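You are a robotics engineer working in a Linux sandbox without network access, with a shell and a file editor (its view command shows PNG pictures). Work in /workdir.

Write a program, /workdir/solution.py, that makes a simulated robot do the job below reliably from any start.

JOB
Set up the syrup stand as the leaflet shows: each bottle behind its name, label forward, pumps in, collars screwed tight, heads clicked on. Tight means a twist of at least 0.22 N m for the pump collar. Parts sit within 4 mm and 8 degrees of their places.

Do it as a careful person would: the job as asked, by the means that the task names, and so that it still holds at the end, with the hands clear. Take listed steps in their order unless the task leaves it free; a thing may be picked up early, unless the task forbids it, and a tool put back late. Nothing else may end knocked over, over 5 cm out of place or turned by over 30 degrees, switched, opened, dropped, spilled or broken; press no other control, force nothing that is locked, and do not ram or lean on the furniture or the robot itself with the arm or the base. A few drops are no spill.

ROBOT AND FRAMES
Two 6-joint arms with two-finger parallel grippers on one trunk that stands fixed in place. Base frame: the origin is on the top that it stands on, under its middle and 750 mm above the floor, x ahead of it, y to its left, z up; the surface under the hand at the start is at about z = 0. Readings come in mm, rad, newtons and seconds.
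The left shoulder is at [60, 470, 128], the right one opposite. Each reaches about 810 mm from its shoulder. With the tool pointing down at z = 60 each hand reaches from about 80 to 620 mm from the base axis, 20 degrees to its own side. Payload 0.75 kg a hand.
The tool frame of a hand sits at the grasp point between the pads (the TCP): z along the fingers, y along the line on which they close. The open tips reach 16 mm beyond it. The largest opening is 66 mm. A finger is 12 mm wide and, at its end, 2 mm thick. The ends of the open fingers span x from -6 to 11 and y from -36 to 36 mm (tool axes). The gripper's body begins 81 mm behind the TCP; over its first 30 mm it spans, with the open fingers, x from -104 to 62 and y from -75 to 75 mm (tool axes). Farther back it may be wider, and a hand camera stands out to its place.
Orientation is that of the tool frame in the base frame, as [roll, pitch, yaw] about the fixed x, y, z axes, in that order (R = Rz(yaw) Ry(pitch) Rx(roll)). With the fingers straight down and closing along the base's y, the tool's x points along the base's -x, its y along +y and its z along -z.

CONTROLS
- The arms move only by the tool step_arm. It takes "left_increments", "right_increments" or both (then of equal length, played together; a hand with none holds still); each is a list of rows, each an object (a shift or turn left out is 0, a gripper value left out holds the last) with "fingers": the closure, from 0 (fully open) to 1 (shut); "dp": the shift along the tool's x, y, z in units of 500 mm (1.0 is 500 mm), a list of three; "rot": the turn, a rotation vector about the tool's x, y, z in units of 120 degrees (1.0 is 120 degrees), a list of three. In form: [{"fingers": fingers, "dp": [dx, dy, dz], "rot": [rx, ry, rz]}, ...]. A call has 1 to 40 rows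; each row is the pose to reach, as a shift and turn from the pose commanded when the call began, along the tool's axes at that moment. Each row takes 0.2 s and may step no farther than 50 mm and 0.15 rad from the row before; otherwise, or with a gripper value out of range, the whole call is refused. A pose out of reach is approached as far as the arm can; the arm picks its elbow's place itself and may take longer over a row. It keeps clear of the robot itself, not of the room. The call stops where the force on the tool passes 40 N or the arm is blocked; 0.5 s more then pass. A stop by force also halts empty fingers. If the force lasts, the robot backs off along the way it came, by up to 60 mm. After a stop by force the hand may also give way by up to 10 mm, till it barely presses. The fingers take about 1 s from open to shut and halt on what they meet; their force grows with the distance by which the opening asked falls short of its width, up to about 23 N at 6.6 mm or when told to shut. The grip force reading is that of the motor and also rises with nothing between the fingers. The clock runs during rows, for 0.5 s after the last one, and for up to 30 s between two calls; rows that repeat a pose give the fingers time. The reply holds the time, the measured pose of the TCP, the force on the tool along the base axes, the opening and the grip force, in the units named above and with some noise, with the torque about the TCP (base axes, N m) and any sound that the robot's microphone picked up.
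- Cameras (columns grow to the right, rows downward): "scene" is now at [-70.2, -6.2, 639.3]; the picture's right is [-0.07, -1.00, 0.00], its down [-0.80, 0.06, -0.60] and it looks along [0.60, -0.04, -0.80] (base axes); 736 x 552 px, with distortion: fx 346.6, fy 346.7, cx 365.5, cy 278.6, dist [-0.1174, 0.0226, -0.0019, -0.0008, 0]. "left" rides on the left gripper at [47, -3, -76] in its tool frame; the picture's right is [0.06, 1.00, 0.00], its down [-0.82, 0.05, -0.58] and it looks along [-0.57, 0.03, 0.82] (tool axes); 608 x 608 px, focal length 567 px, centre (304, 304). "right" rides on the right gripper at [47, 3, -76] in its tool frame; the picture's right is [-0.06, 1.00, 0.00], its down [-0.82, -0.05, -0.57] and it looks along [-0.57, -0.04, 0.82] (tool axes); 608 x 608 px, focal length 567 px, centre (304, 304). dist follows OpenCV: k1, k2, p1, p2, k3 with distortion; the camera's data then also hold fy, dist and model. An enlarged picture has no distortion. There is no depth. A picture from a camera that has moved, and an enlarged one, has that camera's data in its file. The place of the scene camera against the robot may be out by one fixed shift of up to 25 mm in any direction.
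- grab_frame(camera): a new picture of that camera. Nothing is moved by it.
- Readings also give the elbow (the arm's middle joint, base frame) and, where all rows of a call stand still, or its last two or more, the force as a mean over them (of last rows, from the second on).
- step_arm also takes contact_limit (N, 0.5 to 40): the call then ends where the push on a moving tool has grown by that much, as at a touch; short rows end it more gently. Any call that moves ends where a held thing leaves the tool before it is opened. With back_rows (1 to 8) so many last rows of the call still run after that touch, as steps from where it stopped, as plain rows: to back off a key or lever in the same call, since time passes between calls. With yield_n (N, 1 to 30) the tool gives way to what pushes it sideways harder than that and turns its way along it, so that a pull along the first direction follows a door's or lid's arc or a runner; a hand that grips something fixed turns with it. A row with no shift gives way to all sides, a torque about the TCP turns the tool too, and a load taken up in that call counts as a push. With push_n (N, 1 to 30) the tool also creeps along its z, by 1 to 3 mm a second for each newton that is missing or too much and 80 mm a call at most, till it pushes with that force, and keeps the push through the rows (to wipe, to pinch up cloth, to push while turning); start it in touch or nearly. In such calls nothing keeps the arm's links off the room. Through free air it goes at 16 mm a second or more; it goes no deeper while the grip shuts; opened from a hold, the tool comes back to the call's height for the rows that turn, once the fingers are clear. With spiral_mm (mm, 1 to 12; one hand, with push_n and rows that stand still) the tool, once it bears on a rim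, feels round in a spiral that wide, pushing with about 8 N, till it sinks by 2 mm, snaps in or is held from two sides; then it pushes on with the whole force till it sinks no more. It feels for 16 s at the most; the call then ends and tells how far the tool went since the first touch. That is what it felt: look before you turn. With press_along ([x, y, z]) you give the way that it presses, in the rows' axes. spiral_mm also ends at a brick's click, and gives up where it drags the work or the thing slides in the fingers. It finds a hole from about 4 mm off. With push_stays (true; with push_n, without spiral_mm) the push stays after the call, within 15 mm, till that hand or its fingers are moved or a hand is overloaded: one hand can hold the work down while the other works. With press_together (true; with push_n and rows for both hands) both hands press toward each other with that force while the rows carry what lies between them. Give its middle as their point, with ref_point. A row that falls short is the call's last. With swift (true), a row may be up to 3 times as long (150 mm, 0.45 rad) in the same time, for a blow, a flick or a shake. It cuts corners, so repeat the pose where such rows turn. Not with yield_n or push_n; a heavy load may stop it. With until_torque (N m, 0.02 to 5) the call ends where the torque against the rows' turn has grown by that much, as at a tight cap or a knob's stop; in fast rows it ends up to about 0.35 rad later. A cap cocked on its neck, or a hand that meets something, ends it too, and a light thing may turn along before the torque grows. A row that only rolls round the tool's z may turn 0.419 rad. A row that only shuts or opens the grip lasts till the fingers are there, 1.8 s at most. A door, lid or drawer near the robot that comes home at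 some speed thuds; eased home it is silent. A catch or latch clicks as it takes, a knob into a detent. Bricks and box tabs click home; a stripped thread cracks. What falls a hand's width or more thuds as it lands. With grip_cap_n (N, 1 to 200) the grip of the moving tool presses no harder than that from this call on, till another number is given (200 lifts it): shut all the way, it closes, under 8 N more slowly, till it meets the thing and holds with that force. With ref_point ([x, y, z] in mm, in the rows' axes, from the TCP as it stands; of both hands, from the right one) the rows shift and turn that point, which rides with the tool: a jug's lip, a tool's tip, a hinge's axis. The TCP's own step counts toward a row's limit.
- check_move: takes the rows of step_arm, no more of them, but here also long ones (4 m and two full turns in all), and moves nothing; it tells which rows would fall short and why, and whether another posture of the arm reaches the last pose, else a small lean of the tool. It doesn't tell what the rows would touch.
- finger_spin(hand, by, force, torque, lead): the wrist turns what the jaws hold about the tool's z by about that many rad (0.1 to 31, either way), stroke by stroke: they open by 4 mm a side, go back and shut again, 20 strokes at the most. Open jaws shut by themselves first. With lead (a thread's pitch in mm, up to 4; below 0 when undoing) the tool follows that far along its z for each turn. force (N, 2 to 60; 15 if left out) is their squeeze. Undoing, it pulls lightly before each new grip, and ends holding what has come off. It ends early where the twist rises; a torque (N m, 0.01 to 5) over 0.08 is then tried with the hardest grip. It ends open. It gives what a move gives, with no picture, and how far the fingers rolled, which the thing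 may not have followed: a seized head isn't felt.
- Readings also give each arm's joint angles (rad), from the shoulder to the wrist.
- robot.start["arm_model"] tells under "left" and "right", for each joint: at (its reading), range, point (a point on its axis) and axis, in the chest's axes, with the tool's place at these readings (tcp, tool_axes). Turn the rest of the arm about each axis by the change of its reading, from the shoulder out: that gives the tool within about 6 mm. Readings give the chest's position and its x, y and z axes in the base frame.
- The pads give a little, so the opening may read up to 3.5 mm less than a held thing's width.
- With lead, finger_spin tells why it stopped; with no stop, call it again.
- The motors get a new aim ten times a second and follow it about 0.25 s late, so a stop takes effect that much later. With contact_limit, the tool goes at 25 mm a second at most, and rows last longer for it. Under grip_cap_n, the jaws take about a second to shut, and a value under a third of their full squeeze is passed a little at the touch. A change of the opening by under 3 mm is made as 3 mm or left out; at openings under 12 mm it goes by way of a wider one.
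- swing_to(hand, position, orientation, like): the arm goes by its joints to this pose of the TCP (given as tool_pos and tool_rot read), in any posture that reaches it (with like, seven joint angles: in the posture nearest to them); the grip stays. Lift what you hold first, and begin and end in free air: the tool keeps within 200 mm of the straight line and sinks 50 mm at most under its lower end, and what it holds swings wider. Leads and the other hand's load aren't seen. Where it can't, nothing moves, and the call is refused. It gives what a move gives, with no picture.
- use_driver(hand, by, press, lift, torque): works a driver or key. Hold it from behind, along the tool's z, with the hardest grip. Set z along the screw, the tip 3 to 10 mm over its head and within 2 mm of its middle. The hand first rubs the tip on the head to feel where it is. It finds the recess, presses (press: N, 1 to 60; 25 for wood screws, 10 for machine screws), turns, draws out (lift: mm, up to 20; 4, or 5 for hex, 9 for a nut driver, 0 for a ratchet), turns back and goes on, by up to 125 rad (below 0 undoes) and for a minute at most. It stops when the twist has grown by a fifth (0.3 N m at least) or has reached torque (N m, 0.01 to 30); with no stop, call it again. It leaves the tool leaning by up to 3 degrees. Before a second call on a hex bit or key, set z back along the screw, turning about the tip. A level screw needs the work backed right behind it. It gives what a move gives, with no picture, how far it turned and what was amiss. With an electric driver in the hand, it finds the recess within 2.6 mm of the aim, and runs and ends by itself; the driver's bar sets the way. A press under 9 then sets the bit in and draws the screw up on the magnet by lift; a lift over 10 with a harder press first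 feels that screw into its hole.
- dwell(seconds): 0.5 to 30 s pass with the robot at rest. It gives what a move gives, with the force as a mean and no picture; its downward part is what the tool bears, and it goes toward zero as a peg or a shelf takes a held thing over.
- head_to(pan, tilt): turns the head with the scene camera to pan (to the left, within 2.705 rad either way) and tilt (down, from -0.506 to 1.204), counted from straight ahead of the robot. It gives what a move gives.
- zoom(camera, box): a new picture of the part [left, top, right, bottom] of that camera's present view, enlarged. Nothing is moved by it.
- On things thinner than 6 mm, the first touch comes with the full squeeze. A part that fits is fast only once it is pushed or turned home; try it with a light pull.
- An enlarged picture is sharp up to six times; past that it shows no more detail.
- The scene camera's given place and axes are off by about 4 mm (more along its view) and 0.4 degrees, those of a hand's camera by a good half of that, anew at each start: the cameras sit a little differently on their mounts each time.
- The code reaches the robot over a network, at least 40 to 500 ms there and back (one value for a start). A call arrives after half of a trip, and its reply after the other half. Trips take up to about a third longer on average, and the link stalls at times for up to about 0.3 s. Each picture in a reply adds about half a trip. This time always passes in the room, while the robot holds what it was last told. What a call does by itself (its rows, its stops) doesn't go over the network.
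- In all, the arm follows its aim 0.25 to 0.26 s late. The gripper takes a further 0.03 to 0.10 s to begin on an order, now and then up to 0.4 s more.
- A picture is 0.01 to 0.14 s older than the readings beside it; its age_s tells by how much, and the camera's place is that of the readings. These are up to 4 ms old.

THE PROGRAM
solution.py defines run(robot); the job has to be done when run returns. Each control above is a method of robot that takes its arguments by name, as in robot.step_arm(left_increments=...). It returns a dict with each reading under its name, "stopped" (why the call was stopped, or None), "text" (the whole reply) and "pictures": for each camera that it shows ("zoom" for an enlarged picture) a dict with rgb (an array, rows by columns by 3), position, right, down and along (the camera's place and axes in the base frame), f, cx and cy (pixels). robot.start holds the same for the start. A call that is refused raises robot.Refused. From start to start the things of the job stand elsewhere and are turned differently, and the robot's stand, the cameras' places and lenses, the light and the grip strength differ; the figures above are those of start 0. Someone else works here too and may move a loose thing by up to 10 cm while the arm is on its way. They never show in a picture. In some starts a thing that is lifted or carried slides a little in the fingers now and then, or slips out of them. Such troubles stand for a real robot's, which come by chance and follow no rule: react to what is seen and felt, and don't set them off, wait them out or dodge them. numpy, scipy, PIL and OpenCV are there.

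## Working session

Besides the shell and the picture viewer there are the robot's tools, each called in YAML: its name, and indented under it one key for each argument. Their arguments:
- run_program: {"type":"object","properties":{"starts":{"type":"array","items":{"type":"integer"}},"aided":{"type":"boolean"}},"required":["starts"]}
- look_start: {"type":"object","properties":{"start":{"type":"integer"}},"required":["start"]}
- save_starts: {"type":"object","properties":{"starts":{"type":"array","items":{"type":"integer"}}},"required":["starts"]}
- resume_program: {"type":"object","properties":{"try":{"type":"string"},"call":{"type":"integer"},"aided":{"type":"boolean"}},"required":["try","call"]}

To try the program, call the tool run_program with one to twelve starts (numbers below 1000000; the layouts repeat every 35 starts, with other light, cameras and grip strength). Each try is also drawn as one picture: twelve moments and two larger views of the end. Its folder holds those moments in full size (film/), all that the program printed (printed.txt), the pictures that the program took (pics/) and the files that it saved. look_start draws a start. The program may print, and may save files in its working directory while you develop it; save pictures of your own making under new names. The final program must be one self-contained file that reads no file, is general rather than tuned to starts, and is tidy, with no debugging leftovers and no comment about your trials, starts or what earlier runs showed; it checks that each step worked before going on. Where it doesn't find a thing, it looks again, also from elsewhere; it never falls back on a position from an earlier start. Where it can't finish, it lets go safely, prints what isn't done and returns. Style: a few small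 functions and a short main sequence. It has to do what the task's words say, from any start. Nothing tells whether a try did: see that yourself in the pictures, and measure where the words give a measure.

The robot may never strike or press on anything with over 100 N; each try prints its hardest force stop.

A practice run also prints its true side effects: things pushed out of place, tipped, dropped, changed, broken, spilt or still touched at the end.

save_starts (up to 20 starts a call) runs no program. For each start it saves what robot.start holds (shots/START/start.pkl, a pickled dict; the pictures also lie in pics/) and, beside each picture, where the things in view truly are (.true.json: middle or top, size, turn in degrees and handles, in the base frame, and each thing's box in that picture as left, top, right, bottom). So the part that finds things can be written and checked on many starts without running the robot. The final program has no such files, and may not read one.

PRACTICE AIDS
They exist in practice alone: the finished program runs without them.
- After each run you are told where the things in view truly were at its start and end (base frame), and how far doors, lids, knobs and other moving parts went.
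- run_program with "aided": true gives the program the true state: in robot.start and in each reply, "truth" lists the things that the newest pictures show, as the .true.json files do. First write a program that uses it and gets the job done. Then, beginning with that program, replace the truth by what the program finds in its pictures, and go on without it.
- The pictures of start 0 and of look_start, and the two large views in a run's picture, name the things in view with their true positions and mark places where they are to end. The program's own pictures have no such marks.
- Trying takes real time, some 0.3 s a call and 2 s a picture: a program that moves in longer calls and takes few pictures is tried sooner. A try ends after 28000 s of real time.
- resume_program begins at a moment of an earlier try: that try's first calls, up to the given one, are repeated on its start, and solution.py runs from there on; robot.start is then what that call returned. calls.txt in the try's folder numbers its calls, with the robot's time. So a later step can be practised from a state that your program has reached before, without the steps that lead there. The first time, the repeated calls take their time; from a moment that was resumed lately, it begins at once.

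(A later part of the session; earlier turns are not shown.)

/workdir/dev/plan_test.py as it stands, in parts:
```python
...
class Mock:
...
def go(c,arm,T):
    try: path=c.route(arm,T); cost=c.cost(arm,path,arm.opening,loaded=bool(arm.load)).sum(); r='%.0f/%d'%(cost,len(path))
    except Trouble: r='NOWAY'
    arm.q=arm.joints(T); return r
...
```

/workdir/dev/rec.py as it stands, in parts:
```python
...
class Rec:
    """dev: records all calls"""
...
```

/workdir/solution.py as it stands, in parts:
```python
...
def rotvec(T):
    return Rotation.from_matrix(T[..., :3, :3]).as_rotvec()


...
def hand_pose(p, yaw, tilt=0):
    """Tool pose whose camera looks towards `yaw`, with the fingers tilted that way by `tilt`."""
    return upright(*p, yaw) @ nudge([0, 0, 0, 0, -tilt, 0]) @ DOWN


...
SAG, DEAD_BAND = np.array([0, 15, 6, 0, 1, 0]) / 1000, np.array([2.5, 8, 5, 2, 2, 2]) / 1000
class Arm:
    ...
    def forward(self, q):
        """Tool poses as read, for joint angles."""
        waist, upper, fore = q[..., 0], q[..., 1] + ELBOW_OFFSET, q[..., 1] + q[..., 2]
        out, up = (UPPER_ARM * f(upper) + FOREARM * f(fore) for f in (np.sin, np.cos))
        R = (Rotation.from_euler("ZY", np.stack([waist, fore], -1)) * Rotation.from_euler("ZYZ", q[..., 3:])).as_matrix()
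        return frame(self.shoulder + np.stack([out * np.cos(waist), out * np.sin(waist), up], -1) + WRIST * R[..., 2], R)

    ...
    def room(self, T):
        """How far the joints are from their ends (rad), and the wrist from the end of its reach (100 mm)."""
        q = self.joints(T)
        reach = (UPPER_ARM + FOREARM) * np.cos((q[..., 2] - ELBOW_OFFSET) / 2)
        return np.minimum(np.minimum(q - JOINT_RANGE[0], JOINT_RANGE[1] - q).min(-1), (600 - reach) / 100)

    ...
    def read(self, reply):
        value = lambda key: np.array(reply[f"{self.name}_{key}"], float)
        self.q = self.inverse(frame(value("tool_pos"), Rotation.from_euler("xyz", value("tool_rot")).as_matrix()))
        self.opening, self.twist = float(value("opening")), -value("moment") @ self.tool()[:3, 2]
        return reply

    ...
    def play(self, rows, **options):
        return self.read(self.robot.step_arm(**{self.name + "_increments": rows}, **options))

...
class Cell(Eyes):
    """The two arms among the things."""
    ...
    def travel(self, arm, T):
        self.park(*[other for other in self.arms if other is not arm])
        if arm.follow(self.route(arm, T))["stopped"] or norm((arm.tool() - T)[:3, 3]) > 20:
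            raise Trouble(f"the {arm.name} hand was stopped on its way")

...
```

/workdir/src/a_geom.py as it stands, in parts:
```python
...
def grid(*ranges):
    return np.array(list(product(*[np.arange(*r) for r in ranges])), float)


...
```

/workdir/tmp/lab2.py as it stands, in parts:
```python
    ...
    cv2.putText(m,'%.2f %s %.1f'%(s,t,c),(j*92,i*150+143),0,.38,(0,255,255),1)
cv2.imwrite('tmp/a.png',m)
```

```bash
cd /workdir; L=runs/022_start3/log.txt; grep -n "==\|!!\|step_arm\|FAILED" $L | cut -c1-200 | head -50; sed -n '/set_head/,$p' $L | head -14 | cut -c1-170
```

```text
35:== #37 t122 set_bottle -85
53:== #69 t168 set_bottle 0
71:== #102 t213 set_bottle 85
89:    #129 t258 LOWER FAILED
95:    #139 t269 LOWER FAILED
101:    #152 t284 LOWER FAILED
102:!! recover #153 t286 a bottle does not go home
121:    #192 t349 LOWER FAILED
130:== #212 t377 set_pump 85
144:    #234 t410 LOWER FAILED
151:== #262 t443 set_pump 0
165:    #289 t481 LOWER FAILED
172:== #314 t511 set_pump -85
187:== #349 t559 set_collar 85
204:== #378 t604 set_collar 0
220:    #404 t643 LOWER FAILED
229:== #427 t670 set_collar -85
246:== #454 t718 screw 85
263:      [490 step_arm t=786] stopped in row 7 (left hand): the torque grew by the amount asked  
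277:== #508 t802 screw 0
294:      [538 step_arm t=859] stopped in row 8 (right hand): the torque grew by the amount asked  
305:== #552 t872 screw -85
322:      [581 step_arm t=921] stopped in row 7 (right hand): the torque grew by the amount asked  
332:== #595 t934 set_head 85
336:      [601 step_arm t=946] right hand out of reach, approached as far as the arm can: row 3 (row 3: the arm would meet the robot's body; short by 4.0 mm and 0.0 rad)  
337:      [602 step_arm t=947] right hand out of reach, approached as far as the arm can: row 1 (row 1: the arm would meet the robot's body; short by 3.0 mm and 0.0 rad)  
339:!! recover #603 t948 the fingers met something on their way to a head
343:      [615 step_arm t=977] right hand out of reach, approached as far as the arm can: row 3 (row 3: the arm would meet the robot's body; short by 4.0 mm and 0.0 rad)  
344:      [616 step_arm t=978] right hand out of reach, approached as far as the arm can: row 1 (row 1: the arm would meet the robot's body; short by 3.0 mm and 0.0 rad)  
346:!! recover #617 t979 the fingers met something on their way to a head
350:      [629 step_arm t=1008] right hand out of reach, approached as far as the arm can: row 3 (row 3: the arm would meet the robot's body; short by 3.0 mm and 0.0 rad)  
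351:      [630 step_arm t=1008] right hand out of reach, approached as far as the arm can: row 1 (row 1: the arm would meet the robot's body; short by 3.0 mm and 0.0 rad)  
353:!! recover #631 t1010 the fingers met something on their way to a head
357:      [643 step_arm t=1038] right hand out of reach, approached as far as the arm can: row 3 (row 3: the arm would meet the robot's body; short by 3.0 mm and 0.0 rad)  
358:      [644 step_arm t=1039] right hand out of reach, approached as far as the arm can: row 1 (row 1: the arm would meet the robot's body; short by 3.0 mm and 0.0 rad)  
360:!! recover #645 t1040 the fingers met something on their way to a head
364:      [657 step_arm t=1069] right hand out of reach, approached as far as the arm can: row 3 (row 3: the arm would meet the robot's body; short by 4.0 mm and 0.0 rad)  
365:      [658 step_arm t=1070] right hand out of reach, approached as far as the arm can: row 1 (row 1: the arm would meet the robot's body; short by 4.0 mm and 0.0 rad)  
367:!! recover #659 t1071 the fingers met something on their way to a head
== #595 t934 set_head 85
   #595 t934 PICK head (147.6 -312.4 0.2 yaw -73 lean 0.0) cost 29
   #597 t942 travel right (164.2 -334.3 60.3 yaw 127 tilt 30)
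    #598 t942 locate o095_head (147.8 -312.3 -0.1 yaw -72 lean 0.0) moved [ 0.1  0.1 -0.3] [-0.   0.   1.2] sup 0.77
      [601 step_arm t=946] right hand out of reach, approached as far as the arm can: row 3 (row 3: the arm would meet the robot's body; short by 4.0 mm and 0.0 rad)  
      [602 step_arm t=947] right hand out of reach, approached as far as the arm can: row 1 (row 1: the arm would meet the robot's body; short by 3.0 mm and 0.0 rad)  
     #603 t948 creep 4 left 24.8  off [ 5.7 -9.8 22.1] [-0.2, 0.7, -5.2]
!! recover #603 t948 the fingers met something on their way to a head
   #608 t960 PICK head (147.8 -312.3 -0.1 yaw -72 lean 0.0) cost 29
   #611 t973 travel right (164.8 -333.9 60.0 yaw 128 tilt 30)
    #612 t973 locate o096_head (147.8 -312.3 -0.6 yaw -72 lean 0.0) moved [ 0.   0.  -0.5] [-0.   0.  -0.1] sup 0.80
      [615 step_arm t=977] right hand out of reach, approached as far as the arm can: row 3 (row 3: the arm would meet the robot's body; short by 4.0 mm and 0.0 rad)  
      [616 step_arm t=978] right hand out of reach, approached as far as the arm can: row 1 (row 1: the arm would meet the robot's body; short by 3.0 mm and 0.0 rad)  
     #617 t979 creep 4 left 24.4  off [ 6.5 -9.5 21.6] [-0.7, 0.7, -6.2]
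```

```bash
cd /workdir; L=runs/022_start22/log.txt; sed -n '347,386p' $L | cut -c1-150; sed -n '/^64[5-9] /p;/^65[0-9] /p;/^66[0-6] /p;/^68[0-9] /p;/^69[0-5] /p' runs/022_start22/moves.txt | cut -c1-130 | sed 's/step_arm //'
```

```text
== #631 t1064 set_head 85
   #631 t1064 PICK head (272.9 -354.0 0.0 yaw -98 lean 0.0) cost 27
   #634 t1080 travel right (270.5 -372.5 63.6 yaw -98 tilt 20)
    #635 t1080 locate o098_head (273.3 -354.4 -1.0 yaw -94 lean 0.0) moved [ 0.4 -0.3 -1.1] [0.  0.  3.9] sup 0.92
     #639 t1086 creep 3 left -0.1  off [ 0.2 -0.9 -0.4] [0.4, -1.0, 3.9]
    #640 t1086 locate o099_head (273.1 -354.3 -0.2 yaw -94 lean 0.0) moved [-0.2  0.   0.8] [-0. -0. -0.] sup 0.91
     #641 t1088 settle 1 [-0.5 -0.1  0.1]
    #644 t1091 locate o100_head (273.1 -354.5 43.8 yaw -94 lean 1.1) moved [-0.2  0.  -0.6] [ 0.1 -1.  -0. ] sup 0.85
   #644 t1091 PICKED head right open 23.9 grip pt [ 0.2 -0.3 10.1]
   #646 t1108 travel right (224.9 -8.8 232.9 yaw 179 tilt 21)
    #647 t1108 locate o101_head (226.0 -11.0 209.2 yaw 180 lean 0.5) moved [ 0.1 -0.   0.6] [ 0.1  0.3 -0. ] sup 0.84
    #647 t1108 locate o102_collar (263.3 -10.4 131.8 yaw -0 lean 0.4) moved [ 0.1 -1.2 -0.2] [-0. -0.  0.] sup 0.85
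     #652 t1115 settle 4 [1.5 1.2 1.3]
     #655 t1119 creep 3 left 12.7  off [ 0.3  1.5 12.6] [-1.4, -9.2, -4.4]
     #660 t1126 creep 5 left 19.7  off [ 0.9  0.8 19.7] [-2.6, -9.0, 0.7]
    #660 t1126 LOWER FAILED
   #662 t1130 travel right (225.3 -8.9 232.3 yaw 179 tilt 20)
    #663 t1130 locate o103_head (226.4 -8.4 207.5 yaw -180 lean 1.2) moved [-1.   0.1  4.4] [-0.  -0.2  0.7] sup 0.77
    #663 t1130 locate o104_collar (263.0 -8.7 131.7 yaw -0 lean 0.4) moved [-0.2  0.5 -0.2] [ 0. -0. -0.] sup 0.43
     #666 t1136 creep 2 left 12.9  off [ 3.6 -1.9 12.4] [-1.9, -10.2, -2.3]
    #666 t1136 LOWER FAILED
   #668 t1139 travel right (225.7 -8.4 227.9 yaw 178 tilt 21)
    #669 t1139 locate o105_head (226.3 -8.9 210.6 yaw 180 lean 0.7) moved [0.  0.  0.9] [ 0.  -0.4 -0. ] sup 0.85
    #669 t1139 locate o106_collar (262.9 -9.4 132.0 yaw -0 lean 0.4) moved [-0.4 -0.1  0.1] [-0. -0.  0.] sup 0.28
     #674 t1147 settle 4 [-1.3  0.2  0.5]
     #677 t1150 creep 3 left -2.6  off [ 0.9 -0.4 -2.5] [2.3, 11.5, 0.6]
     #681 t1155 creep 4 left -0.4  off [ 0.3 -1.1 -0.4] [2.9, 10.2, 2.6]
    #681 t1155 LOWER FAILED
!! recover #682 t1158 a head does not go home
   #684 t1174 travel right (273.1 -357.3 60.8 yaw -95 tilt 21)
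    #685 t1174 locate o107_head (272.8 -357.5 43.7 yaw -94 lean 0.9) moved [-0.1 -0.2 -0.3] [-0.  -0.6  0.1] sup 0.83
     #689 t1180 settle 3 [-0.2 -0.4 -0.6]
     #692 t1184 creep 3 left 2.5  off [ 0.4 -0.1  2.5] [-4.3, -5.4, 18.6]
      [693 step_arm t=1186] stopped in row 1 (right hand): the force on the tool passed its limit at 66 N (the readings are from after the stop)  
   #697 t1195 PICK head (273.1 -354.3 -0.2 yaw -94 lean 0.0) cost 32
   #699 t1207 travel right (266.6 -381.1 59.9 yaw -104 tilt 30)
    #700 t1207 locate o108_head (271.5 -355.5 -1.0 yaw -92 lean 0.0) moved [-1.6 -1.1 -0.8] [ 0.  -0.   1.8] sup 0.92
     #704 t1213 creep 3 left 0.1  off [-0.2  0.1  0.1] [0.5, -0.6, 4.2]
    #705 t1213 locate o109_head (271.4 -355.6 -0.7 yaw -92 lean 0.0) moved [-0.1 -0.1  0.3] [-0.  0. -0.] sup 0.84
     #705 t1213 settle 0 [-0.1  0.2 -0.2]
645 right 33 [249.5, -298.5, 234.0] [-4.0, -3.8, -4.7] [0.2, -0.18, -0.07] 23.9 31.1 
646 right 32 [215.9, 6.3, 231.0] [-3.4, -10.9, -3.6] [-0.23, 0.05, -0.11] 23.9 31.0 
648 right 8 [254.2, 5.4, 204.1] [0.5, 1.3, 3.8] [-0.21, 0.01, -0.09] 23.9 30.8 
649 right 2 [253.0, 5.5, 199.7] [0.4, 2.1, 3.0] [-0.22, 0.17, -0.07] 23.9 31.1 
650 right 2 [253.9, 5.2, 199.6] [0.4, 1.4, -2.5] [0.12, -0.11, 0.06] 23.9 31.5 
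651 right 2 [252.8, 4.6, 200.6] [3.4, 11.6, 2.1] [-0.28, 0.02, -0.09] 23.9 30.8 
652 right 2 [254.9, 6.1, 203.2] [3.9, 14.2, 2.6] [-0.22, 0.11, -0.07] 23.9 31.0 
653 right 3 [255.0, 4.0, 198.9] [-1.3, -6.9, -1.4] [0.28, -0.14, 0.04] 23.9 31.2 
654 right 3 [255.6, 4.7, 198.7] [1.9, 5.8, 14.2] [-0.26, 0.11, -0.09] 23.9 31.2 
655 right 3 [253.6, 6.3, 197.4] [-1.4, -9.2, -4.4] [0.23, -0.14, 0.06] 23.9 31.1 
656 right 2 [253.7, 6.2, 196.4] [0.9, 5.6, 7.9] [-0.25, -0.01, -0.07] 23.9 31.5 
657 right 3 [253.8, 6.5, 193.8] [0.2, -0.7, 8.8] [0.06, -0.18, 0.01] 23.9 30.7 
658 right 3 [254.1, 6.4, 193.1] [1.0, 4.8, 15.3] [-0.25, -0.08, -0.09] 23.9 31.4 
659 right 4 [254.1, 6.2, 187.3] [0.9, 4.8, 18.0] [-0.07, -0.2, -0.05] 22.3 31.1 
660 right 4 [254.2, 5.7, 187.4] [-2.6, -9.0, 0.7] [0.24, -0.23, 0.03] 22.3 31.0 
661 right 8 [251.4, 5.1, 222.0] [-3.4, -15.0, -10.5] [0.3, 0.02, 0.07] 22.3 31.1 
662 right 6 [217.7, 9.2, 225.0] [4.3, 18.9, -0.3] [-0.2, 0.13, -0.06] 22.3 31.0 
664 right 8 [256.0, 5.4, 210.6] [3.5, 12.1, 3.9] [-0.24, 0.09, -0.1] 22.3 31.2 
665 right 3 [257.8, 4.6, 210.0] [0.3, -3.4, 1.3] [0.19, 0.0, 0.08] 22.3 31.0 
666 right 2 [257.9, 4.2, 210.0] [-1.9, -10.2, -2.3] [0.25, -0.04, 0.04] 22.3 30.4 
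680 right 2 [254.8, 5.9, 167.4] [2.0, 10.5, 2.9] [-0.23, 0.03, -0.08] 22.3 30.8 
681 right 2 [254.2, 5.0, 162.1] [2.9, 10.2, 2.6] [-0.27, 0.05, -0.11] 22.3 31.1 
682 right 10 [254.0, 4.9, 229.7] [-2.1, -11.7, -5.4] [0.25, -0.05, 0.11] 22.3 31.2 
683 right 33 [223.4, -309.5, 232.4] [5.5, 4.1, 2.8] [-0.2, 0.14, 0.06] 22.3 31.1 
684 right 32 [277.1, -344.1, 64.7] [0.6, -0.3, 3.4] [-0.06, 0.24, 0.14] 22.3 31.3 
686 right 7 [277.6, -343.3, 34.8] [0.6, -0.1, 3.9] [0.0, 0.22, 0.11] 22.3 30.7 
687 right 2 [277.0, -343.4, 32.5] [-2.4, 0.3, 1.8] [0.01, 0.03, -0.02] 22.3 31.3 
688 right 2 [279.1, -343.3, 35.3] [6.0, 1.4, -2.6] [0.09, 0.28, 0.08] 22.3 30.6 
689 right 2 [278.0, -343.8, 33.4] [-0.3, 1.0, 2.3] [-0.1, -0.21, -0.04] 22.3 30.9 
690 right 3 [278.3, -342.3, 28.1] [0.7, -1.1, 3.8] [0.01, 0.22, 0.16] 22.3 31.2 
691 right 3 [279.4, -344.3, 23.1] [0.8, -0.6, 4.0] [0.03, 0.24, 0.14] 22.3 31.2 
692 right 3 [278.7, -343.9, 19.2] [-4.3, -5.4, 18.6] [0.06, 0.26, 0.15] 22.3 30.9 
693 right 2 [271.4, -342.4, 18.8] [-1.3, -0.7, 3.5] [-0.01, 0.23, 0.14] 35.9 0.0 stopped in row 1 (right hand): the force
694 right 7 [274.3, -358.6, 63.2] [0.6, 1.6, -4.8] [0.02, -0.26, -0.12] 35.0 0.0 
695 right 34 [321.4, -465.0, 281.1] [1.3, -0.7, -1.7] [0.05, 0.26, 0.01] 35.0 0.1 
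```

```bash
cd /workdir; cat > dev/e12.py <<'E'

def run(robot):
    robot=Rec(robot); c=Cell(robot); out=[]
    for arm,p,yaw,tilt in ((c.arms[1],(263,5,230),179,20),(c.arms[1],(263,-165,230),40,0),(c.arms[0],(263,5,230),-66,0)):
        c.travel(arm,hand_pose(p,yaw,tilt))
        q0=arm.q-SAG+arm.way*DEAD_BAND; q=q0.copy(); rec=[]
        scale=np.array([1,2,1.5,1,1,1])/1000*np.array([1,1,-1,1,1,1])
        for d in [10]+[-1]*16+[1]*16+[-3]*5+[3]*5+[0,0]:
            qn=q+d*scale; D=inv(arm.forward(q))@arm.forward(qn); q=qn
            row={"dp": (D[:3, 3] / 500).tolist(), "rot": (rotvec(D) / np.radians(120)).tolist()}
            r=arm.play([row]*2)
            rec.append(np.r_[q,arm.q,r[arm.name+'_ft_force'],r[arm.name+'_moment']])
        out.append(np.array(rec))
    pickle.dump(out,open('out.pkl','wb'))
E
cat src/*.py dev/rec.py dev/e12.py > solution.py
```

```text
(no output)
```

run_program:
  starts: [22,3]

```text
start 22: the program crashed; ended at 2 s after 1 calls; force stops 0; side effects: none; picture: runs/023_start22/film.png
truly, at the start (base frame, mm): vanilla syrup middle [343.0, 176.0, 66.0], turned -123.0 degrees; dip pump middle [383.0, -255.0, 82.0], turned -90.0 degrees; cherry syrup middle [391.0, 92.0, 66.0], turned -83.0 degrees; dip pump middle [383.0, -310.0, 82.0], turned -90.0 degrees; mint syrup middle [151.0, 129.0, 66.0], turned -73.0 degrees; dip pump middle [383.0, -365.0, 82.0], turned -90.0 degrees; pump collar middle [102.0, -218.0, 10.0], turned -121.0 degrees; pump head middle [180.0, -391.0, 10.0], turned -29.0 degrees; pump collar middle [251.0, -275.0, 10.0], turned -95.0 degrees; pump head middle [274.0, -356.0, 10.0], turned -3.0 degrees; pump collar middle [315.0, -289.0, 10.0], turned -84.0 degrees; pump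 head middle [338.0, -380.0, 10.0], turned -6.0 degrees; crank middle [391.0, 401.0, 19.0], turned -93.0 degrees; domed thumb nut middle [333.0, 470.0, 10.0], turned -90.0 degrees; mill case middle [313.0, 610.0, 53.0], turned -90.0 degrees; mill leaflet middle [567.0, 610.0, 133.0], turned -90.0 degrees
truly, at the end (base frame, mm): vanilla syrup middle [343.0, 176.0, 66.0], turned -123.0 degrees; dip pump middle [383.0, -255.0, 82.0], turned -90.0 degrees; cherry syrup middle [391.0, 92.0, 66.0], turned -83.0 degrees; dip pump middle [383.0, -310.0, 82.0], turned -90.0 degrees; mint syrup middle [151.0, 129.0, 66.0], turned -73.0 degrees; dip pump middle [383.0, -365.0, 82.0], turned -90.0 degrees; pump collar middle [102.0, -218.0, 10.0], turned -121.0 degrees; pump head middle [180.0, -391.0, 10.0], turned -29.0 degrees; pump collar middle [251.0, -275.0, 10.0], turned -95.0 degrees; pump head middle [274.0, -356.0, 10.0], turned -3.0 degrees; pump collar middle [315.0, -289.0, 10.0], turned -84.0 degrees; pump head middle [338.0, -380.0, 10.0], turned -6.0 degrees; mill case middle [313.0, 610.0, 53.0], turned -90.0 degrees; domed thumb nut middle [333.0, 470.0, 10.0], turned -90.0 degrees; thumb nut middle [263.0, 470.0, 9.0], turned -90.0 degrees; crank middle [391.0, 401.0, 19.0], turned -93.0 degrees
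Traceback (most recent call last):
  File "solution.py", line 1093, in run
    c.travel(arm,hand_pose(p,yaw,tilt))
    ~~~~~~~~^^^^^^^^^^^^^^^^^^^^^^^^^^^
  File "solution.py", line 749, in travel
    if arm.follow(self.route(arm, T))["stopped"] or norm((arm.tool() - T)[:3, 3]) > 20:
                  ~~~~~~~~~~^^^^^^^^
  File "solution.py", line 738, in route
    raise Trouble(f"there is no free way for the {arm.name} hand")
<run_path>.Trouble: there is no free way for the right hand

start 3: the program crashed; ended at 2 s after 1 calls; force stops 0; side effects: none; picture: runs/023_start3/film.png
truly, at the start (base frame, mm): vanilla syrup middle [218.0, 273.0, 66.0], turned 101.0 degrees; dip pump middle [383.0, -205.0, 82.0], turned -90.0 degrees; cherry syrup middle [374.0, 74.0, 66.0], turned -101.0 degrees; dip pump middle [383.0, -260.0, 82.0], turned -90.0 degrees; mint syrup middle [291.0, 154.0, 66.0], turned -67.0 degrees; dip pump middle [383.0, -315.0, 82.0], turned -90.0 degrees; pump collar middle [104.0, -187.0, 10.0], turned -100.0 degrees; pump head middle [149.0, -309.0, 10.0], turned 17.0 degrees; pump collar middle [208.0, -220.0, 10.0], turned -61.0 degrees; pump head middle [234.0, -296.0, 10.0], turned 20.0 degrees; pump collar middle [325.0, -208.0, 10.0], turned 145.0 degrees; pump head middle [307.0, -362.0, 10.0], turned 66.0 degrees; crank middle [391.0, 451.0, 19.0], turned -93.0 degrees; domed thumb nut middle [333.0, 520.0, 10.0], turned -90.0 degrees; thumb nut middle [263.0, 520.0, 9.0], turned -90.0 degrees; grounds drawer middle [248.0, 409.0, 21.0], turned -86.0 degrees
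truly, at the end (base frame, mm): vanilla syrup middle [218.0, 273.0, 66.0], turned 101.0 degrees; dip pump middle [383.0, -205.0, 82.0], turned -90.0 degrees; cherry syrup middle [374.0, 74.0, 66.0], turned -101.0 degrees; dip pump middle [383.0, -260.0, 82.0], turned -90.0 degrees; mint syrup middle [291.0, 154.0, 66.0], turned -67.0 degrees; dip pump middle [383.0, -315.0, 82.0], turned -90.0 degrees; pump collar middle [104.0, -187.0, 10.0], turned -100.0 degrees; pump head middle [149.0, -309.0, 10.0], turned 17.0 degrees; pump collar middle [208.0, -220.0, 10.0], turned -61.0 degrees; pump head middle [234.0, -296.0, 10.0], turned 20.0 degrees; pump collar middle [325.0, -208.0, 10.0], turned 145.0 degrees; pump head middle [307.0, -362.0, 10.0], turned 66.0 degrees; domed thumb nut middle [333.0, 520.0, 10.0], turned -90.0 degrees; crank middle [391.0, 451.0, 19.0], turned -93.0 degrees; thumb nut middle [263.0, 520.0, 9.0], turned -90.0 degrees; grounds drawer middle [248.0, 409.0, 21.0], turned -86.0 degrees
Traceback (most recent call last):
  File "solution.py", line 1093, in run
    c.travel(arm,hand_pose(p,yaw,tilt))
    ~~~~~~~~^^^^^^^^^^^^^^^^^^^^^^^^^^^
  File "solution.py", line 749, in travel
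    if arm.follow(self.route(arm, T))["stopped"] or norm((arm.tool() - T)[:3, 3]) > 20:
                  ~~~~~~~~~~^^^^^^^^
  File "solution.py", line 738, in route
    raise Trouble(f"there is no free way for the {arm.name} hand")
<run_path>.Trouble: there is no free way for the right hand
```

```bash
cd /workdir; sed -i 's/((c.arms\[1\],(263,5,230),179,20),(c.arms\[1\],(263,-165,230),40,0),(c.arms\[0\],(263,5,230),-66,0))/((c.arms[1],(263,5,215),40,20),(c.arms[1],(263,-165,215),40,0),(c.arms[0],(263,5,205),-66,0))/' dev/e12.py; cat src/*.py dev/rec.py dev/e12.py > solution.py; python3 - <<'E'
import sys; sys.argv=['x']
exec(open('dev/plan_test.py').read().split('for n in map')[0])
c=Cell(Mock(22))
for arm,p,yaw,tilt in ((c.arms[1],(263,5,215),40,20),(c.arms[1],(263,-165,215),40,0),(c.arms[0],(263,5,205),-66,0)):
    print(go(c,arm,hand_pose(p,yaw,tilt)),arm.room(hand_pose(p,yaw,tilt)))
E
```

```text
0/21 0.672662672476481
0/10 0.619311769272191
31/21 0.22080635213621236
```

run_program:
  starts: [22,3]

```text
start 22: the program ran to its end; ended at 169 s after 140 calls; force stops 0; side effects: none; picture: runs/024_start22/film.png
truly, at the start (base frame, mm): vanilla syrup middle [343.0, 176.0, 66.0], turned -123.0 degrees; dip pump middle [383.0, -255.0, 82.0], turned -90.0 degrees; cherry syrup middle [391.0, 92.0, 66.0], turned -83.0 degrees; dip pump middle [383.0, -310.0, 82.0], turned -90.0 degrees; mint syrup middle [151.0, 129.0, 66.0], turned -73.0 degrees; dip pump middle [383.0, -365.0, 82.0], turned -90.0 degrees; pump collar middle [102.0, -218.0, 10.0], turned -121.0 degrees; pump head middle [180.0, -391.0, 10.0], turned -29.0 degrees; pump collar middle [251.0, -275.0, 10.0], turned -95.0 degrees; pump head middle [274.0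, -356.0, 10.0], turned -3.0 degrees; pump collar middle [315.0, -289.0, 10.0], turned -84.0 degrees; pump head middle [338.0, -380.0, 10.0], turned -6.0 degrees; crank middle [391.0, 401.0, 19.0], turned -93.0 degrees; domed thumb nut middle [333.0, 470.0, 10.0], turned -90.0 degrees; mill case middle [313.0, 610.0, 53.0], turned -90.0 degrees; mill leaflet middle [567.0, 610.0, 133.0], turned -90.0 degrees
truly, at the end (base frame, mm): vanilla syrup middle [343.0, 176.0, 66.0], turned -123.0 degrees; dip pump middle [383.0, -255.0, 82.0], turned -90.0 degrees; cherry syrup middle [391.0, 92.0, 66.0], turned -83.0 degrees; dip pump middle [383.0, -310.0, 82.0], turned -90.0 degrees; mint syrup middle [151.0, 129.0, 66.0], turned -73.0 degrees; dip pump middle [383.0, -365.0, 82.0], turned -90.0 degrees; pump collar middle [102.0, -218.0, 10.0], turned -121.0 degrees; pump head middle [180.0, -391.0, 10.0], turned -29.0 degrees; pump collar middle [251.0, -275.0, 10.0], turned -95.0 degrees; pump head middle [274.0, -356.0, 10.0], turned -3.0 degrees; pump collar middle [315.0, -289.0, 10.0], turned -84.0 degrees; pump head middle [338.0, -380.0, 10.0], turned -6.0 degrees; syrup stand middle [263.0, -80.0, 17.0], turned -90.0 degrees; syrup leaflet middle [549.0, -83.0, 133.0], turned -95.0 degrees; grounds drawer middle [248.0, 359.0, 21.0], turned -86.0 degrees; cup lid middle [140.0, -791.0, 35.0], turned -48.0 degrees

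start 3: the program ran to its end; ended at 149 s after 140 calls; force stops 0; side effects: none; picture: runs/024_start3/film.png
truly, at the start (base frame, mm): vanilla syrup middle [218.0, 273.0, 66.0], turned 101.0 degrees; dip pump middle [383.0, -205.0, 82.0], turned -90.0 degrees; cherry syrup middle [374.0, 74.0, 66.0], turned -101.0 degrees; dip pump middle [383.0, -260.0, 82.0], turned -90.0 degrees; mint syrup middle [291.0, 154.0, 66.0], turned -67.0 degrees; dip pump middle [383.0, -315.0, 82.0], turned -90.0 degrees; pump collar middle [104.0, -187.0, 10.0], turned -100.0 degrees; pump head middle [149.0, -309.0, 10.0], turned 17.0 degrees; pump collar middle [208.0, -220.0, 10.0], turned -61.0 degrees; pump head middle [234.0, -296.0, 10.0], turned 20.0 degrees; pump collar middle [325.0, -208.0, 10.0], turned 145.0 degrees; pump head middle [307.0, -362.0, 10.0], turned 66.0 degrees; crank middle [391.0, 451.0, 19.0], turned -93.0 degrees; domed thumb nut middle [333.0, 520.0, 10.0], turned -90.0 degrees; thumb nut middle [263.0, 520.0, 9.0], turned -90.0 degrees; grounds drawer middle [248.0, 409.0, 21.0], turned -86.0 degrees
truly, at the end (base frame, mm): vanilla syrup middle [218.0, 273.0, 66.0], turned 101.0 degrees; dip pump middle [383.0, -205.0, 82.0], turned -90.0 degrees; cherry syrup middle [374.0, 74.0, 66.0], turned -101.0 degrees; dip pump middle [383.0, -260.0, 82.0], turned -90.0 degrees; mint syrup middle [291.0, 154.0, 66.0], turned -67.0 degrees; dip pump middle [383.0, -315.0, 82.0], turned -90.0 degrees; pump collar middle [104.0, -187.0, 10.0], turned -100.0 degrees; pump head middle [149.0, -309.0, 10.0], turned 17.0 degrees; pump collar middle [208.0, -220.0, 10.0], turned -61.0 degrees; pump head middle [234.0, -296.0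, 10.0], turned 20.0 degrees; pump collar middle [325.0, -208.0, 10.0], turned 145.0 degrees; pump head middle [307.0, -362.0, 10.0], turned 66.0 degrees; syrup stand middle [263.0, -30.0, 17.0], turned -90.0 degrees; syrup leaflet middle [549.0, 123.0, 133.0], turned -84.0 degrees; cup lid middle [140.0, -741.0, 35.0], turned -48.0 degrees; cup lid middle [140.0, -741.0, 29.0], turned -115.0 degrees
```

```bash
cd /workdir; cat > tmp/h.py <<'E'
import pickle,numpy as np,matplotlib; matplotlib.use('Agg'); import matplotlib.pyplot as plt
f,ax=plt.subplots(3,6,figsize=(18,9))
for s,col in ((22,'r'),(3,'b')):
    for i,r in enumerate(pickle.load(open(f'runs/024_start{s}/out.pkl','rb'))):
        for j in range(6):
            c=(r[:,j]-r[0,j])*1000; q=(r[:,6+j]-r[0,6+j])*1000
            ax[i,j].plot(c[:33],q[:33],col+'.-',lw=.7,ms=3); ax[i,j].plot(c[32:],q[32:],col+'x--',lw=.5,ms=4); ax[i,j].set_title(f'pose{i} j{j+1}'); ax[i,j].grid(True)
plt.tight_layout(); plt.savefig('tmp/a.png',dpi=80)
E
python3 tmp/h.py
```

```text
Traceback (most recent call last):
  File "/workdir/tmp/h.py", line 1, in <module>
    import pickle,numpy as np,matplotlib; matplotlib.use('Agg'); import matplotlib.pyplot as plt
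    ^^^^^^^^^^^^^^^^^^^^^^^^^^^^^^^^^^^^
ModuleNotFoundError: No module named 'matplotlib'
```

View /workdir/tmp/a.png

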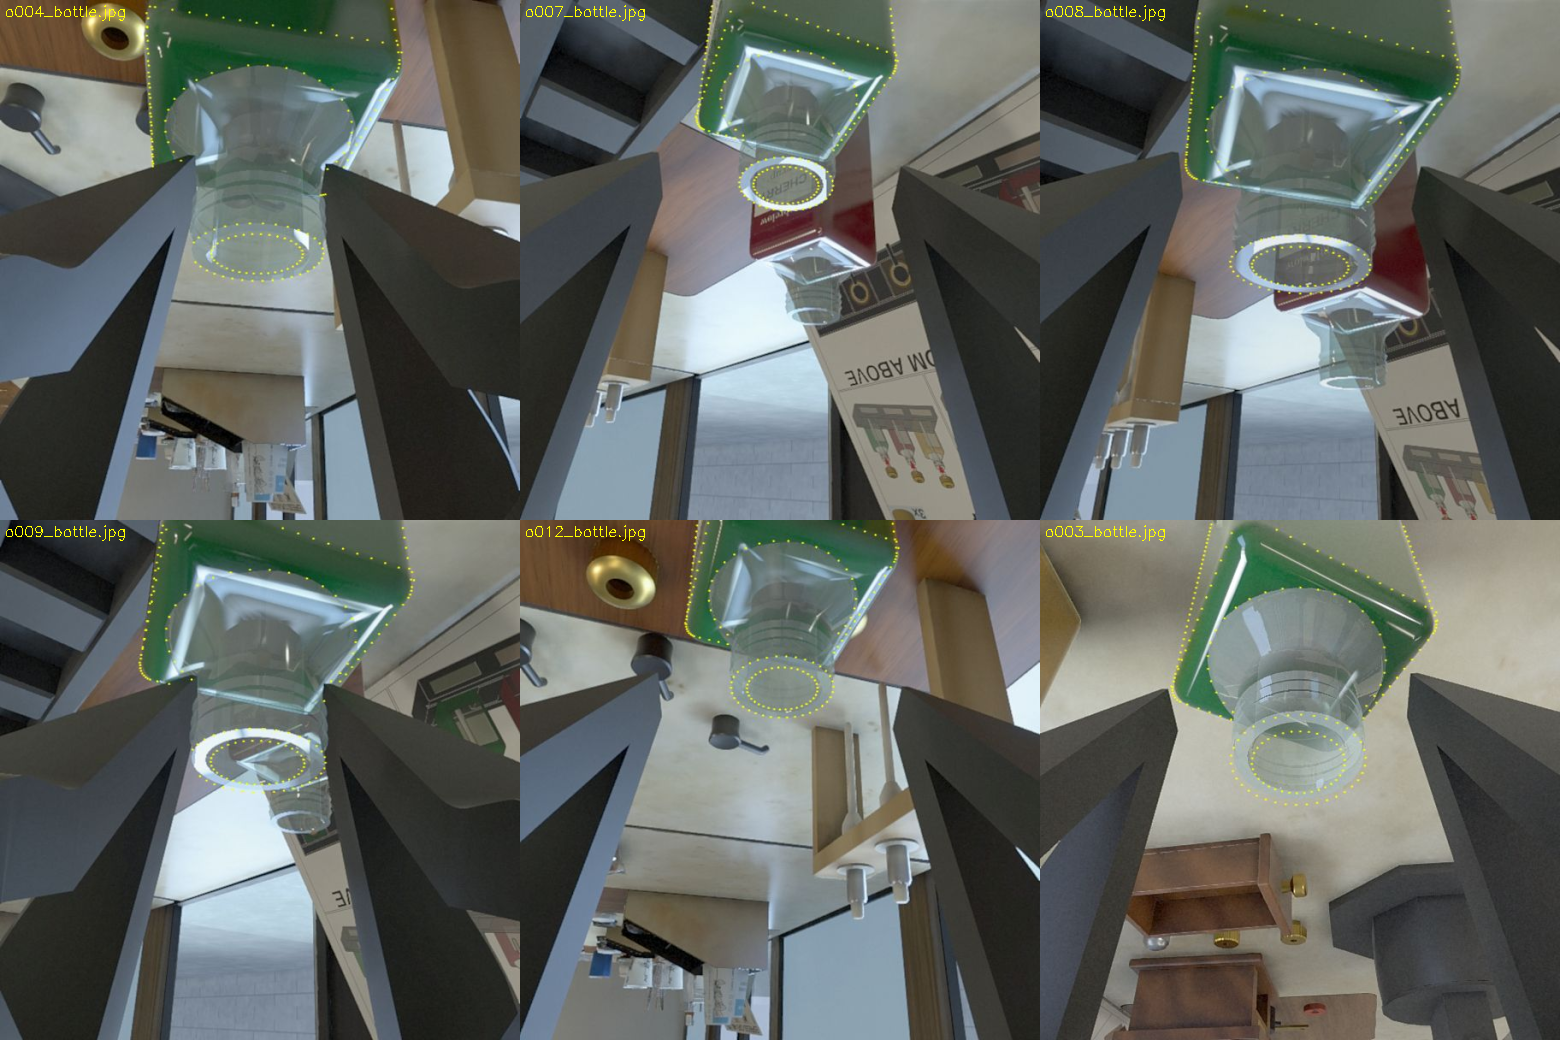

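```bash
cd /workdir; cat > tmp/h.py <<'E'
import pickle,numpy as np,cv2
W=240; im=np.full((3*W,6*W,3),255,np.uint8)
for s,col in ((22,(0,0,255)),(3,(255,0,0))):
    for i,r in enumerate(pickle.load(open(f'runs/024_start{s}/out.pkl','rb'))):
        for j in range(6):
            c=(r[:,j]-r[0,j])*1000; q=(r[:,6+j]-r[0,6+j])*1000; k=(W-30)/np.ptp(c); mid=(c.max()+c.min())/2
            P=np.c_[j*W+W/2+(c-mid)*k,i*W+W/2-(q-mid)*k].astype(int)
            cv2.polylines(im,[P[:33]],False,col,1,cv2.LINE_AA)
            for p in P[:33]: cv2.circle(im,tuple(p),2,col,-1)
            for p in P[33:]: cv2.circle(im,tuple(p),3,col,1)
            cv2.rectangle(im,(j*W,i*W),(j*W+W,i*W+W),(0,0,0)); cv2.putText(im,f'pose{i} j{j+1} span {np.ptp(c):.0f}',(j*W+4,i*W+14),0,.45,(0,0,0))
cv2.imwrite('tmp/a.png',im)
E
python3 tmp/h.py
```

```text
(no output)
```

View /workdir/tmp/a.png

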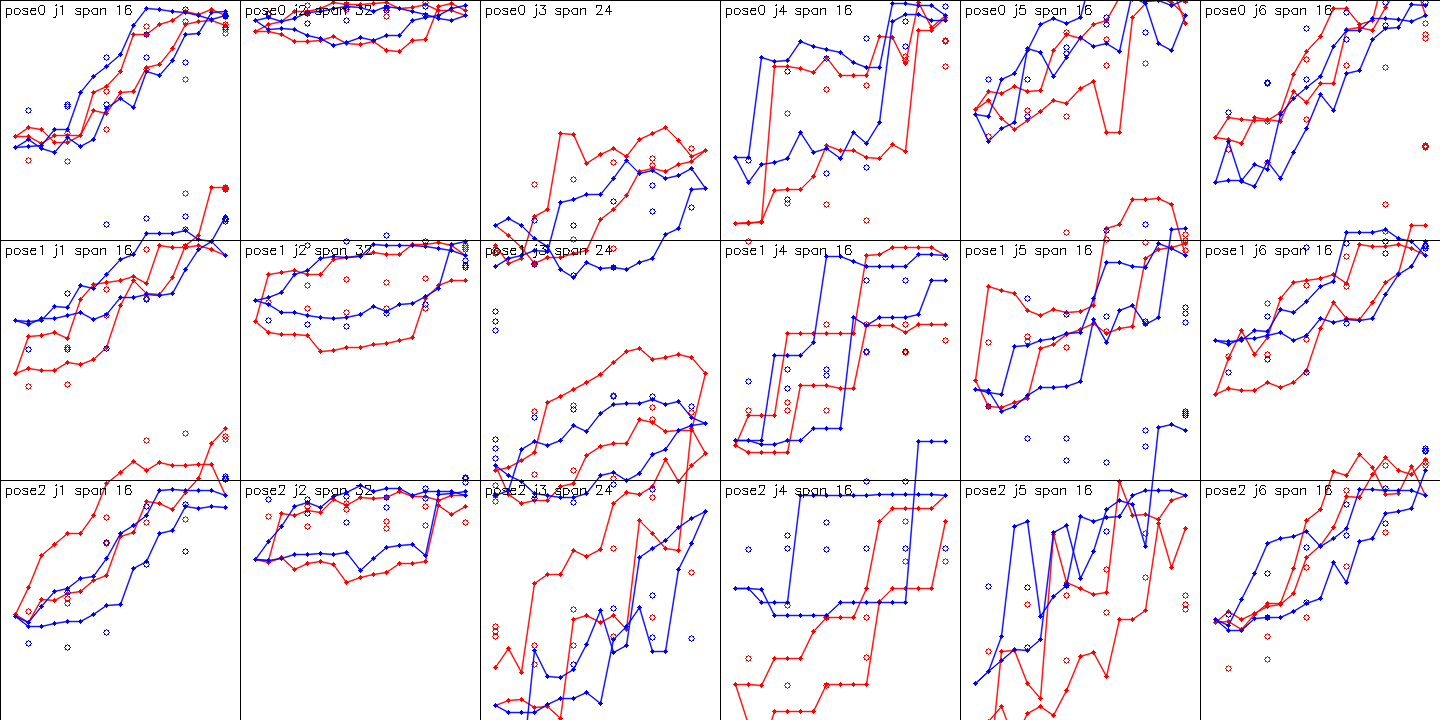

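```bash
cd /workdir; for s in 1 3 22; do echo "-- $s"; grep -h "==\|travel\|creep\|FAILED" runs/022_start$s/log.txt | awk '/==/{step=$4" "$5} /travel/{tr=$0} /creep/{c2=c1;c1=$0} /FAILED/{sub(/.*travel/,"",tr); sub(/.*creep/,"",c1); print step, tr, "|", c1}' | head -12 | cut -c1-170; done; sed -n '/set_head/,$p' runs/022_start1/log.txt | grep "travel\|creep\|settle\|PICKED\|_head" | cut -c1-150 | head -40
```

```text
-- 1
set_bottle 0  left (264.5 -68.3 184.6 yaw -76 tilt 20) |  4 left 16.9  off [-0.1  0.6 16.9] [-3.9, 10.6, -9.4]
set_pump 85  right (263.6 8.9 296.2 yaw 60 tilt 21) |  12 left 45.0  off [ 0.5  1.  45. ] [-4.4, -9.0, -4.2]
set_pump 85  right (263.7 9.1 296.0 yaw 60 tilt 21) |  15 left 17.5  off [ 0.  -0.  17.5] [-3.4, -8.2, -2.2]
set_pump 85  right (263.7 9.1 296.1 yaw 60 tilt 21) |  12 left 44.1  off [ 0.7 -0.7 44.1] [0.2, -0.5, -4.8]
set_pump 85  right (384.9 -306.3 277.4 yaw 60 tilt 21) |  5 left 97.9  off [-1.  -0.4 97.9] [-1.2, 1.0, -4.0]
set_pump 85  right (263.5 8.7 296.2 yaw 60 tilt 20) |  13 left 33.7  off [-0.8 -0.3 33.7] [-2.7, -5.1, -2.0]
set_collar 0  right (254.8 -68.6 231.6 yaw 165 tilt 0) |  3 left 18.4  off [ 0.5  1.3 18.4] [-0.7, -2.5, 3.4]
set_collar 0  right (254.6 -68.6 231.9 yaw 165 tilt 1) |  3 left 18.1  off [ 0.3  0.8 18.1] [0.1, -0.4, 8.3]
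-- 3
set_bottle 85  left (266.1 36.1 185.2 yaw -179 tilt 0) |  5 left 10.3  off [-0.   0.7 10.4] [-3.9, 9.0, -6.8]
set_bottle 85  left (265.9 35.9 185.1 yaw -180 tilt 0) |  3 left 23.4  off [ 0.   0.7 23.4] [-4.3, 9.6, -8.1]
set_bottle 85  left (265.9 36.0 184.9 yaw -180 tilt 0) |  5 left 9.6  off [-0.4 -0.   9.6] [-2.2, 6.2, -5.4]
set_bottle 85  left (266.4 36.2 185.0 yaw 180 tilt 0) |  3 left 24.1  off [-1.2  0.3 24.1] [-4.2, 8.2, -6.9]
set_pump 85  right (263.9 32.5 298.0 yaw 75 tilt 31) |  7 left 84.1  off [-0.3 -1.6 84.1] [-3.8, -10.2, -5.7]
set_pump 0  right (266.5 -51.6 296.8 yaw 105 tilt 21) |  12 left 42.7  off [-1.1  0.9 42.7] [0.3, -2.0, 0.4]
set_collar 0  right (281.0 -49.2 229.4 yaw 0 tilt 0) |  4 left 8.3  off [0.2 0.2 8.3] [1.9, 2.4, 1.3]
-- 22
set_bottle 0  left (262.3 -92.3 186.5 yaw -75 tilt 20) |  5 left 9.1  off [-1.1  0.1  9.1] [-4.9, 8.4, -9.0]
set_bottle 0  left (261.9 -92.1 186.8 yaw -74 tilt 21) |  4 left 17.6  off [-1.2  0.1 17.6] [-4.3, 10.9, -8.0]
set_pump 85  right (261.6 -12.7 298.2 yaw 59 tilt 21) |  14 left 26.3  off [-0.3 -1.  26.3] [-2.4, -7.3, -4.2]
set_pump 85  right (261.6 -12.6 298.2 yaw 59 tilt 21) |  13 left 34.9  off [-0.1 -0.1 34.9] [-2.5, -7.2, -2.9]
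set_collar 85  right (266.9 -6.2 228.1 yaw 45 tilt 9) |  3 left 22.0  off [ 0.7 -0.6 22. ] [-1.3, -1.7, -2.4]
set_collar 85  right (266.3 -6.2 228.3 yaw 45 tilt 9) |  3 left 18.6  off [ 0.7  0.3 18.6] [3.0, 7.0, 2.5]
set_collar 0  right (271.8 -107.3 229.7 yaw -60 tilt 1) |  3 left 19.4  off [ 0.6  0.8 19.4] [-4.6, -8.0, 0.0]
set_collar 0  right (271.5 -106.8 229.3 yaw -60 tilt 0) |  3 left 20.7  off [-0.7 -0.4 20.7] [-2.9, -5.6, -2.9]
set_collar 0  right (271.2 -106.2 229.2 yaw -60 tilt 0) |  3 left 18.1  off [ 0.3  1.  18.1] [-2.1, -3.7, 1.8]
set_head 85  right (224.9 -8.8 232.9 yaw 179 tilt 21) |  5 left 19.7  off [ 0.9  0.8 19.7] [-2.6, -9.0, 0.7]
set_head 85  right (225.3 -8.9 232.3 yaw 179 tilt 20) |  2 left 12.9  off [ 3.6 -1.9 12.4] [-1.9, -10.2, -2.3]
set_head 85  right (225.7 -8.4 227.9 yaw 178 tilt 21) |  4 left -0.4  off [ 0.3 -1.1 -0.4] [2.9, 10.2, 2.6]
== #649 t1152 set_head 85
   #651 t1159 travel right (221.7 -339.4 65.2 yaw 100 tilt 10)
    #652 t1159 locate o098_head (219.2 -329.0 -0.1 yaw -97 lean 0.0) moved [-0.8  1.2  0.1] [-0.   0.   2.7] sup 0.76
     #656 t1166 creep 3 left 0.3  off [-0.2 -0.7  0.2] [1.2, 0.4, 3.7]
    #657 t1166 locate o099_head (219.2 -328.9 -0.1 yaw -96 lean 0.0) moved [0.1 0.1 0. ] [0.  0.  0.4] sup 0.68
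     #657 t1166 settle 0 [-0.3 -0.8  0.2]
    #660 t1171 locate o100_head (220.5 -328.8 46.6 yaw -97 lean 0.6) moved [ 0.1 -0.4  1. ] [ 0.  -0.   0.3] sup 0.70
   #660 t1171 PICKED head right open 22.7 grip pt [-0.5  0.   8. ]
   #661 t1178 travel right (268.7 10.9 231.3 yaw 20 tilt 10)
    #662 t1178 locate o101_head (270.4 9.8 207.5 yaw -174 lean 0.1) moved [-0.8 -0.4  0.6] [-0.5  0.8  5.8] sup 0.84
     #667 t1185 settle 4 [ 1.  -0.6  2.5]
     #671 t1191 creep 4 left 8.9  off [0.3 0.5 8.9] [-3.8, -9.4, -1.0]
     #675 t1197 creep 4 left 20.3 SNAP off [ 0.5  0.6 20.2] [-2.6, -7.2, 2.4]
    #678 t1201 locate o103_head (266.2 12.2 165.8 yaw -180 lean 0.5) moved [0.4 0.5 0.3] [-0.1 -0.5  0.3] sup 0.83
== #678 t1201 set_head 0
   #680 t1210 travel right (147.3 -337.2 65.8 yaw 90 tilt 0)
    #681 t1210 locate o104_head (146.7 -336.4 -0.7 yaw -61 lean 0.0) moved [-0.6  0.8 -1. ] [-0.  -0.  -0.5] sup 0.73
     #685 t1217 creep 3 left 0.4  off [1.  0.2 0.4] [-0.1, 0.5, 3.9]
    #686 t1217 locate o105_head (146.8 -336.3 0.0 yaw -61 lean 0.0) moved [0.1 0.  0.7] [-0.   0.  -0.3] sup 0.72
     #686 t1217 settle 0 [ 0.9  0.2 -0.2]
    #689 t1222 locate o106_head (148.3 -336.6 45.2 yaw -62 lean 0.7) moved [0.1 0.7 1.2] [ 0.2 -0.1 -0.8] sup 0.69
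   #689 t1222 PICKED head right open 22.2 grip pt [-0.6 -0.1  6.6]
   #690 t1230 travel right (277.8 -81.6 230.1 yaw -29 tilt 0)
    #691 t1230 locate o107_head (276.9 -78.2 206.1 yaw 178 lean 1.1) moved [0.1 0.  1.4] [ 0.2  0.3 -2.7] sup 0.76
     #694 t1235 settle 2 [-0.8 -0.2  0.2]
     #697 t1239 creep 3 left 10.2  off [ 0.7 -0.2 10.3] [-4.1, -6.9, -4.1]
     #701 t1245 creep 4 left 19.5 SNAP off [ 1.   0.  19.4] [-3.9, -5.0, 1.7]
    #704 t1248 locate o109_head (266.0 -73.0 166.0 yaw 180 lean 0.6) moved [0.9 0.4 0.1] [ 0.5  0.4 -0.5] sup 0.78
== #704 t1248 set_head -85
   #706 t1259 travel right (293.6 -354.1 63.2 yaw -136 tilt 20)
    #707 t1259 locate o110_head (305.6 -340.3 -0.7 yaw -103 lean 0.0) moved [-1.3  0.9 -0.4] [-0.   0.   3.4] sup 0.92
     #711 t1266 creep 3 left 0.8  off [-0.1  0.2  0.9] [-0.3, -0.5, 3.7]
    #712 t1266 locate o111_head (305.4 -340.6 -0.4 yaw -102 lean 0.0) moved [-0.3 -0.3  0.3] [-0.  -0.   0.4] sup 0.91
     #712 t1266 settle 0 [0.2 0.5 0.6]
    #715 t1270 locate o112_head (305.0 -339.6 46.4 yaw -102 lean 0.7) moved [-1.  -1.1  0.5] [-0.1 -0.   0.6] sup 0.95
   #715 t1270 PICKED head right open 22.9 grip pt [-1.9 -0.   8.7]
   #717 t1287 travel right (235.8 -138.8 232.3 yaw 149 tilt 20)
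    #718 t1287 locate o113_head (236.0 -137.7 212.4 yaw 179 lean 0.6) moved [-0.8  0.4  1.8] [ 0.  -0.4 -1.2] sup 0.94
     #720 t1291 settle 1 [-0.8 -0.3 -0.1]
     #723 t1295 creep 3 left 9.2  off [-0.1  0.3  9.2] [-3.2, -5.3, 2.4]
```

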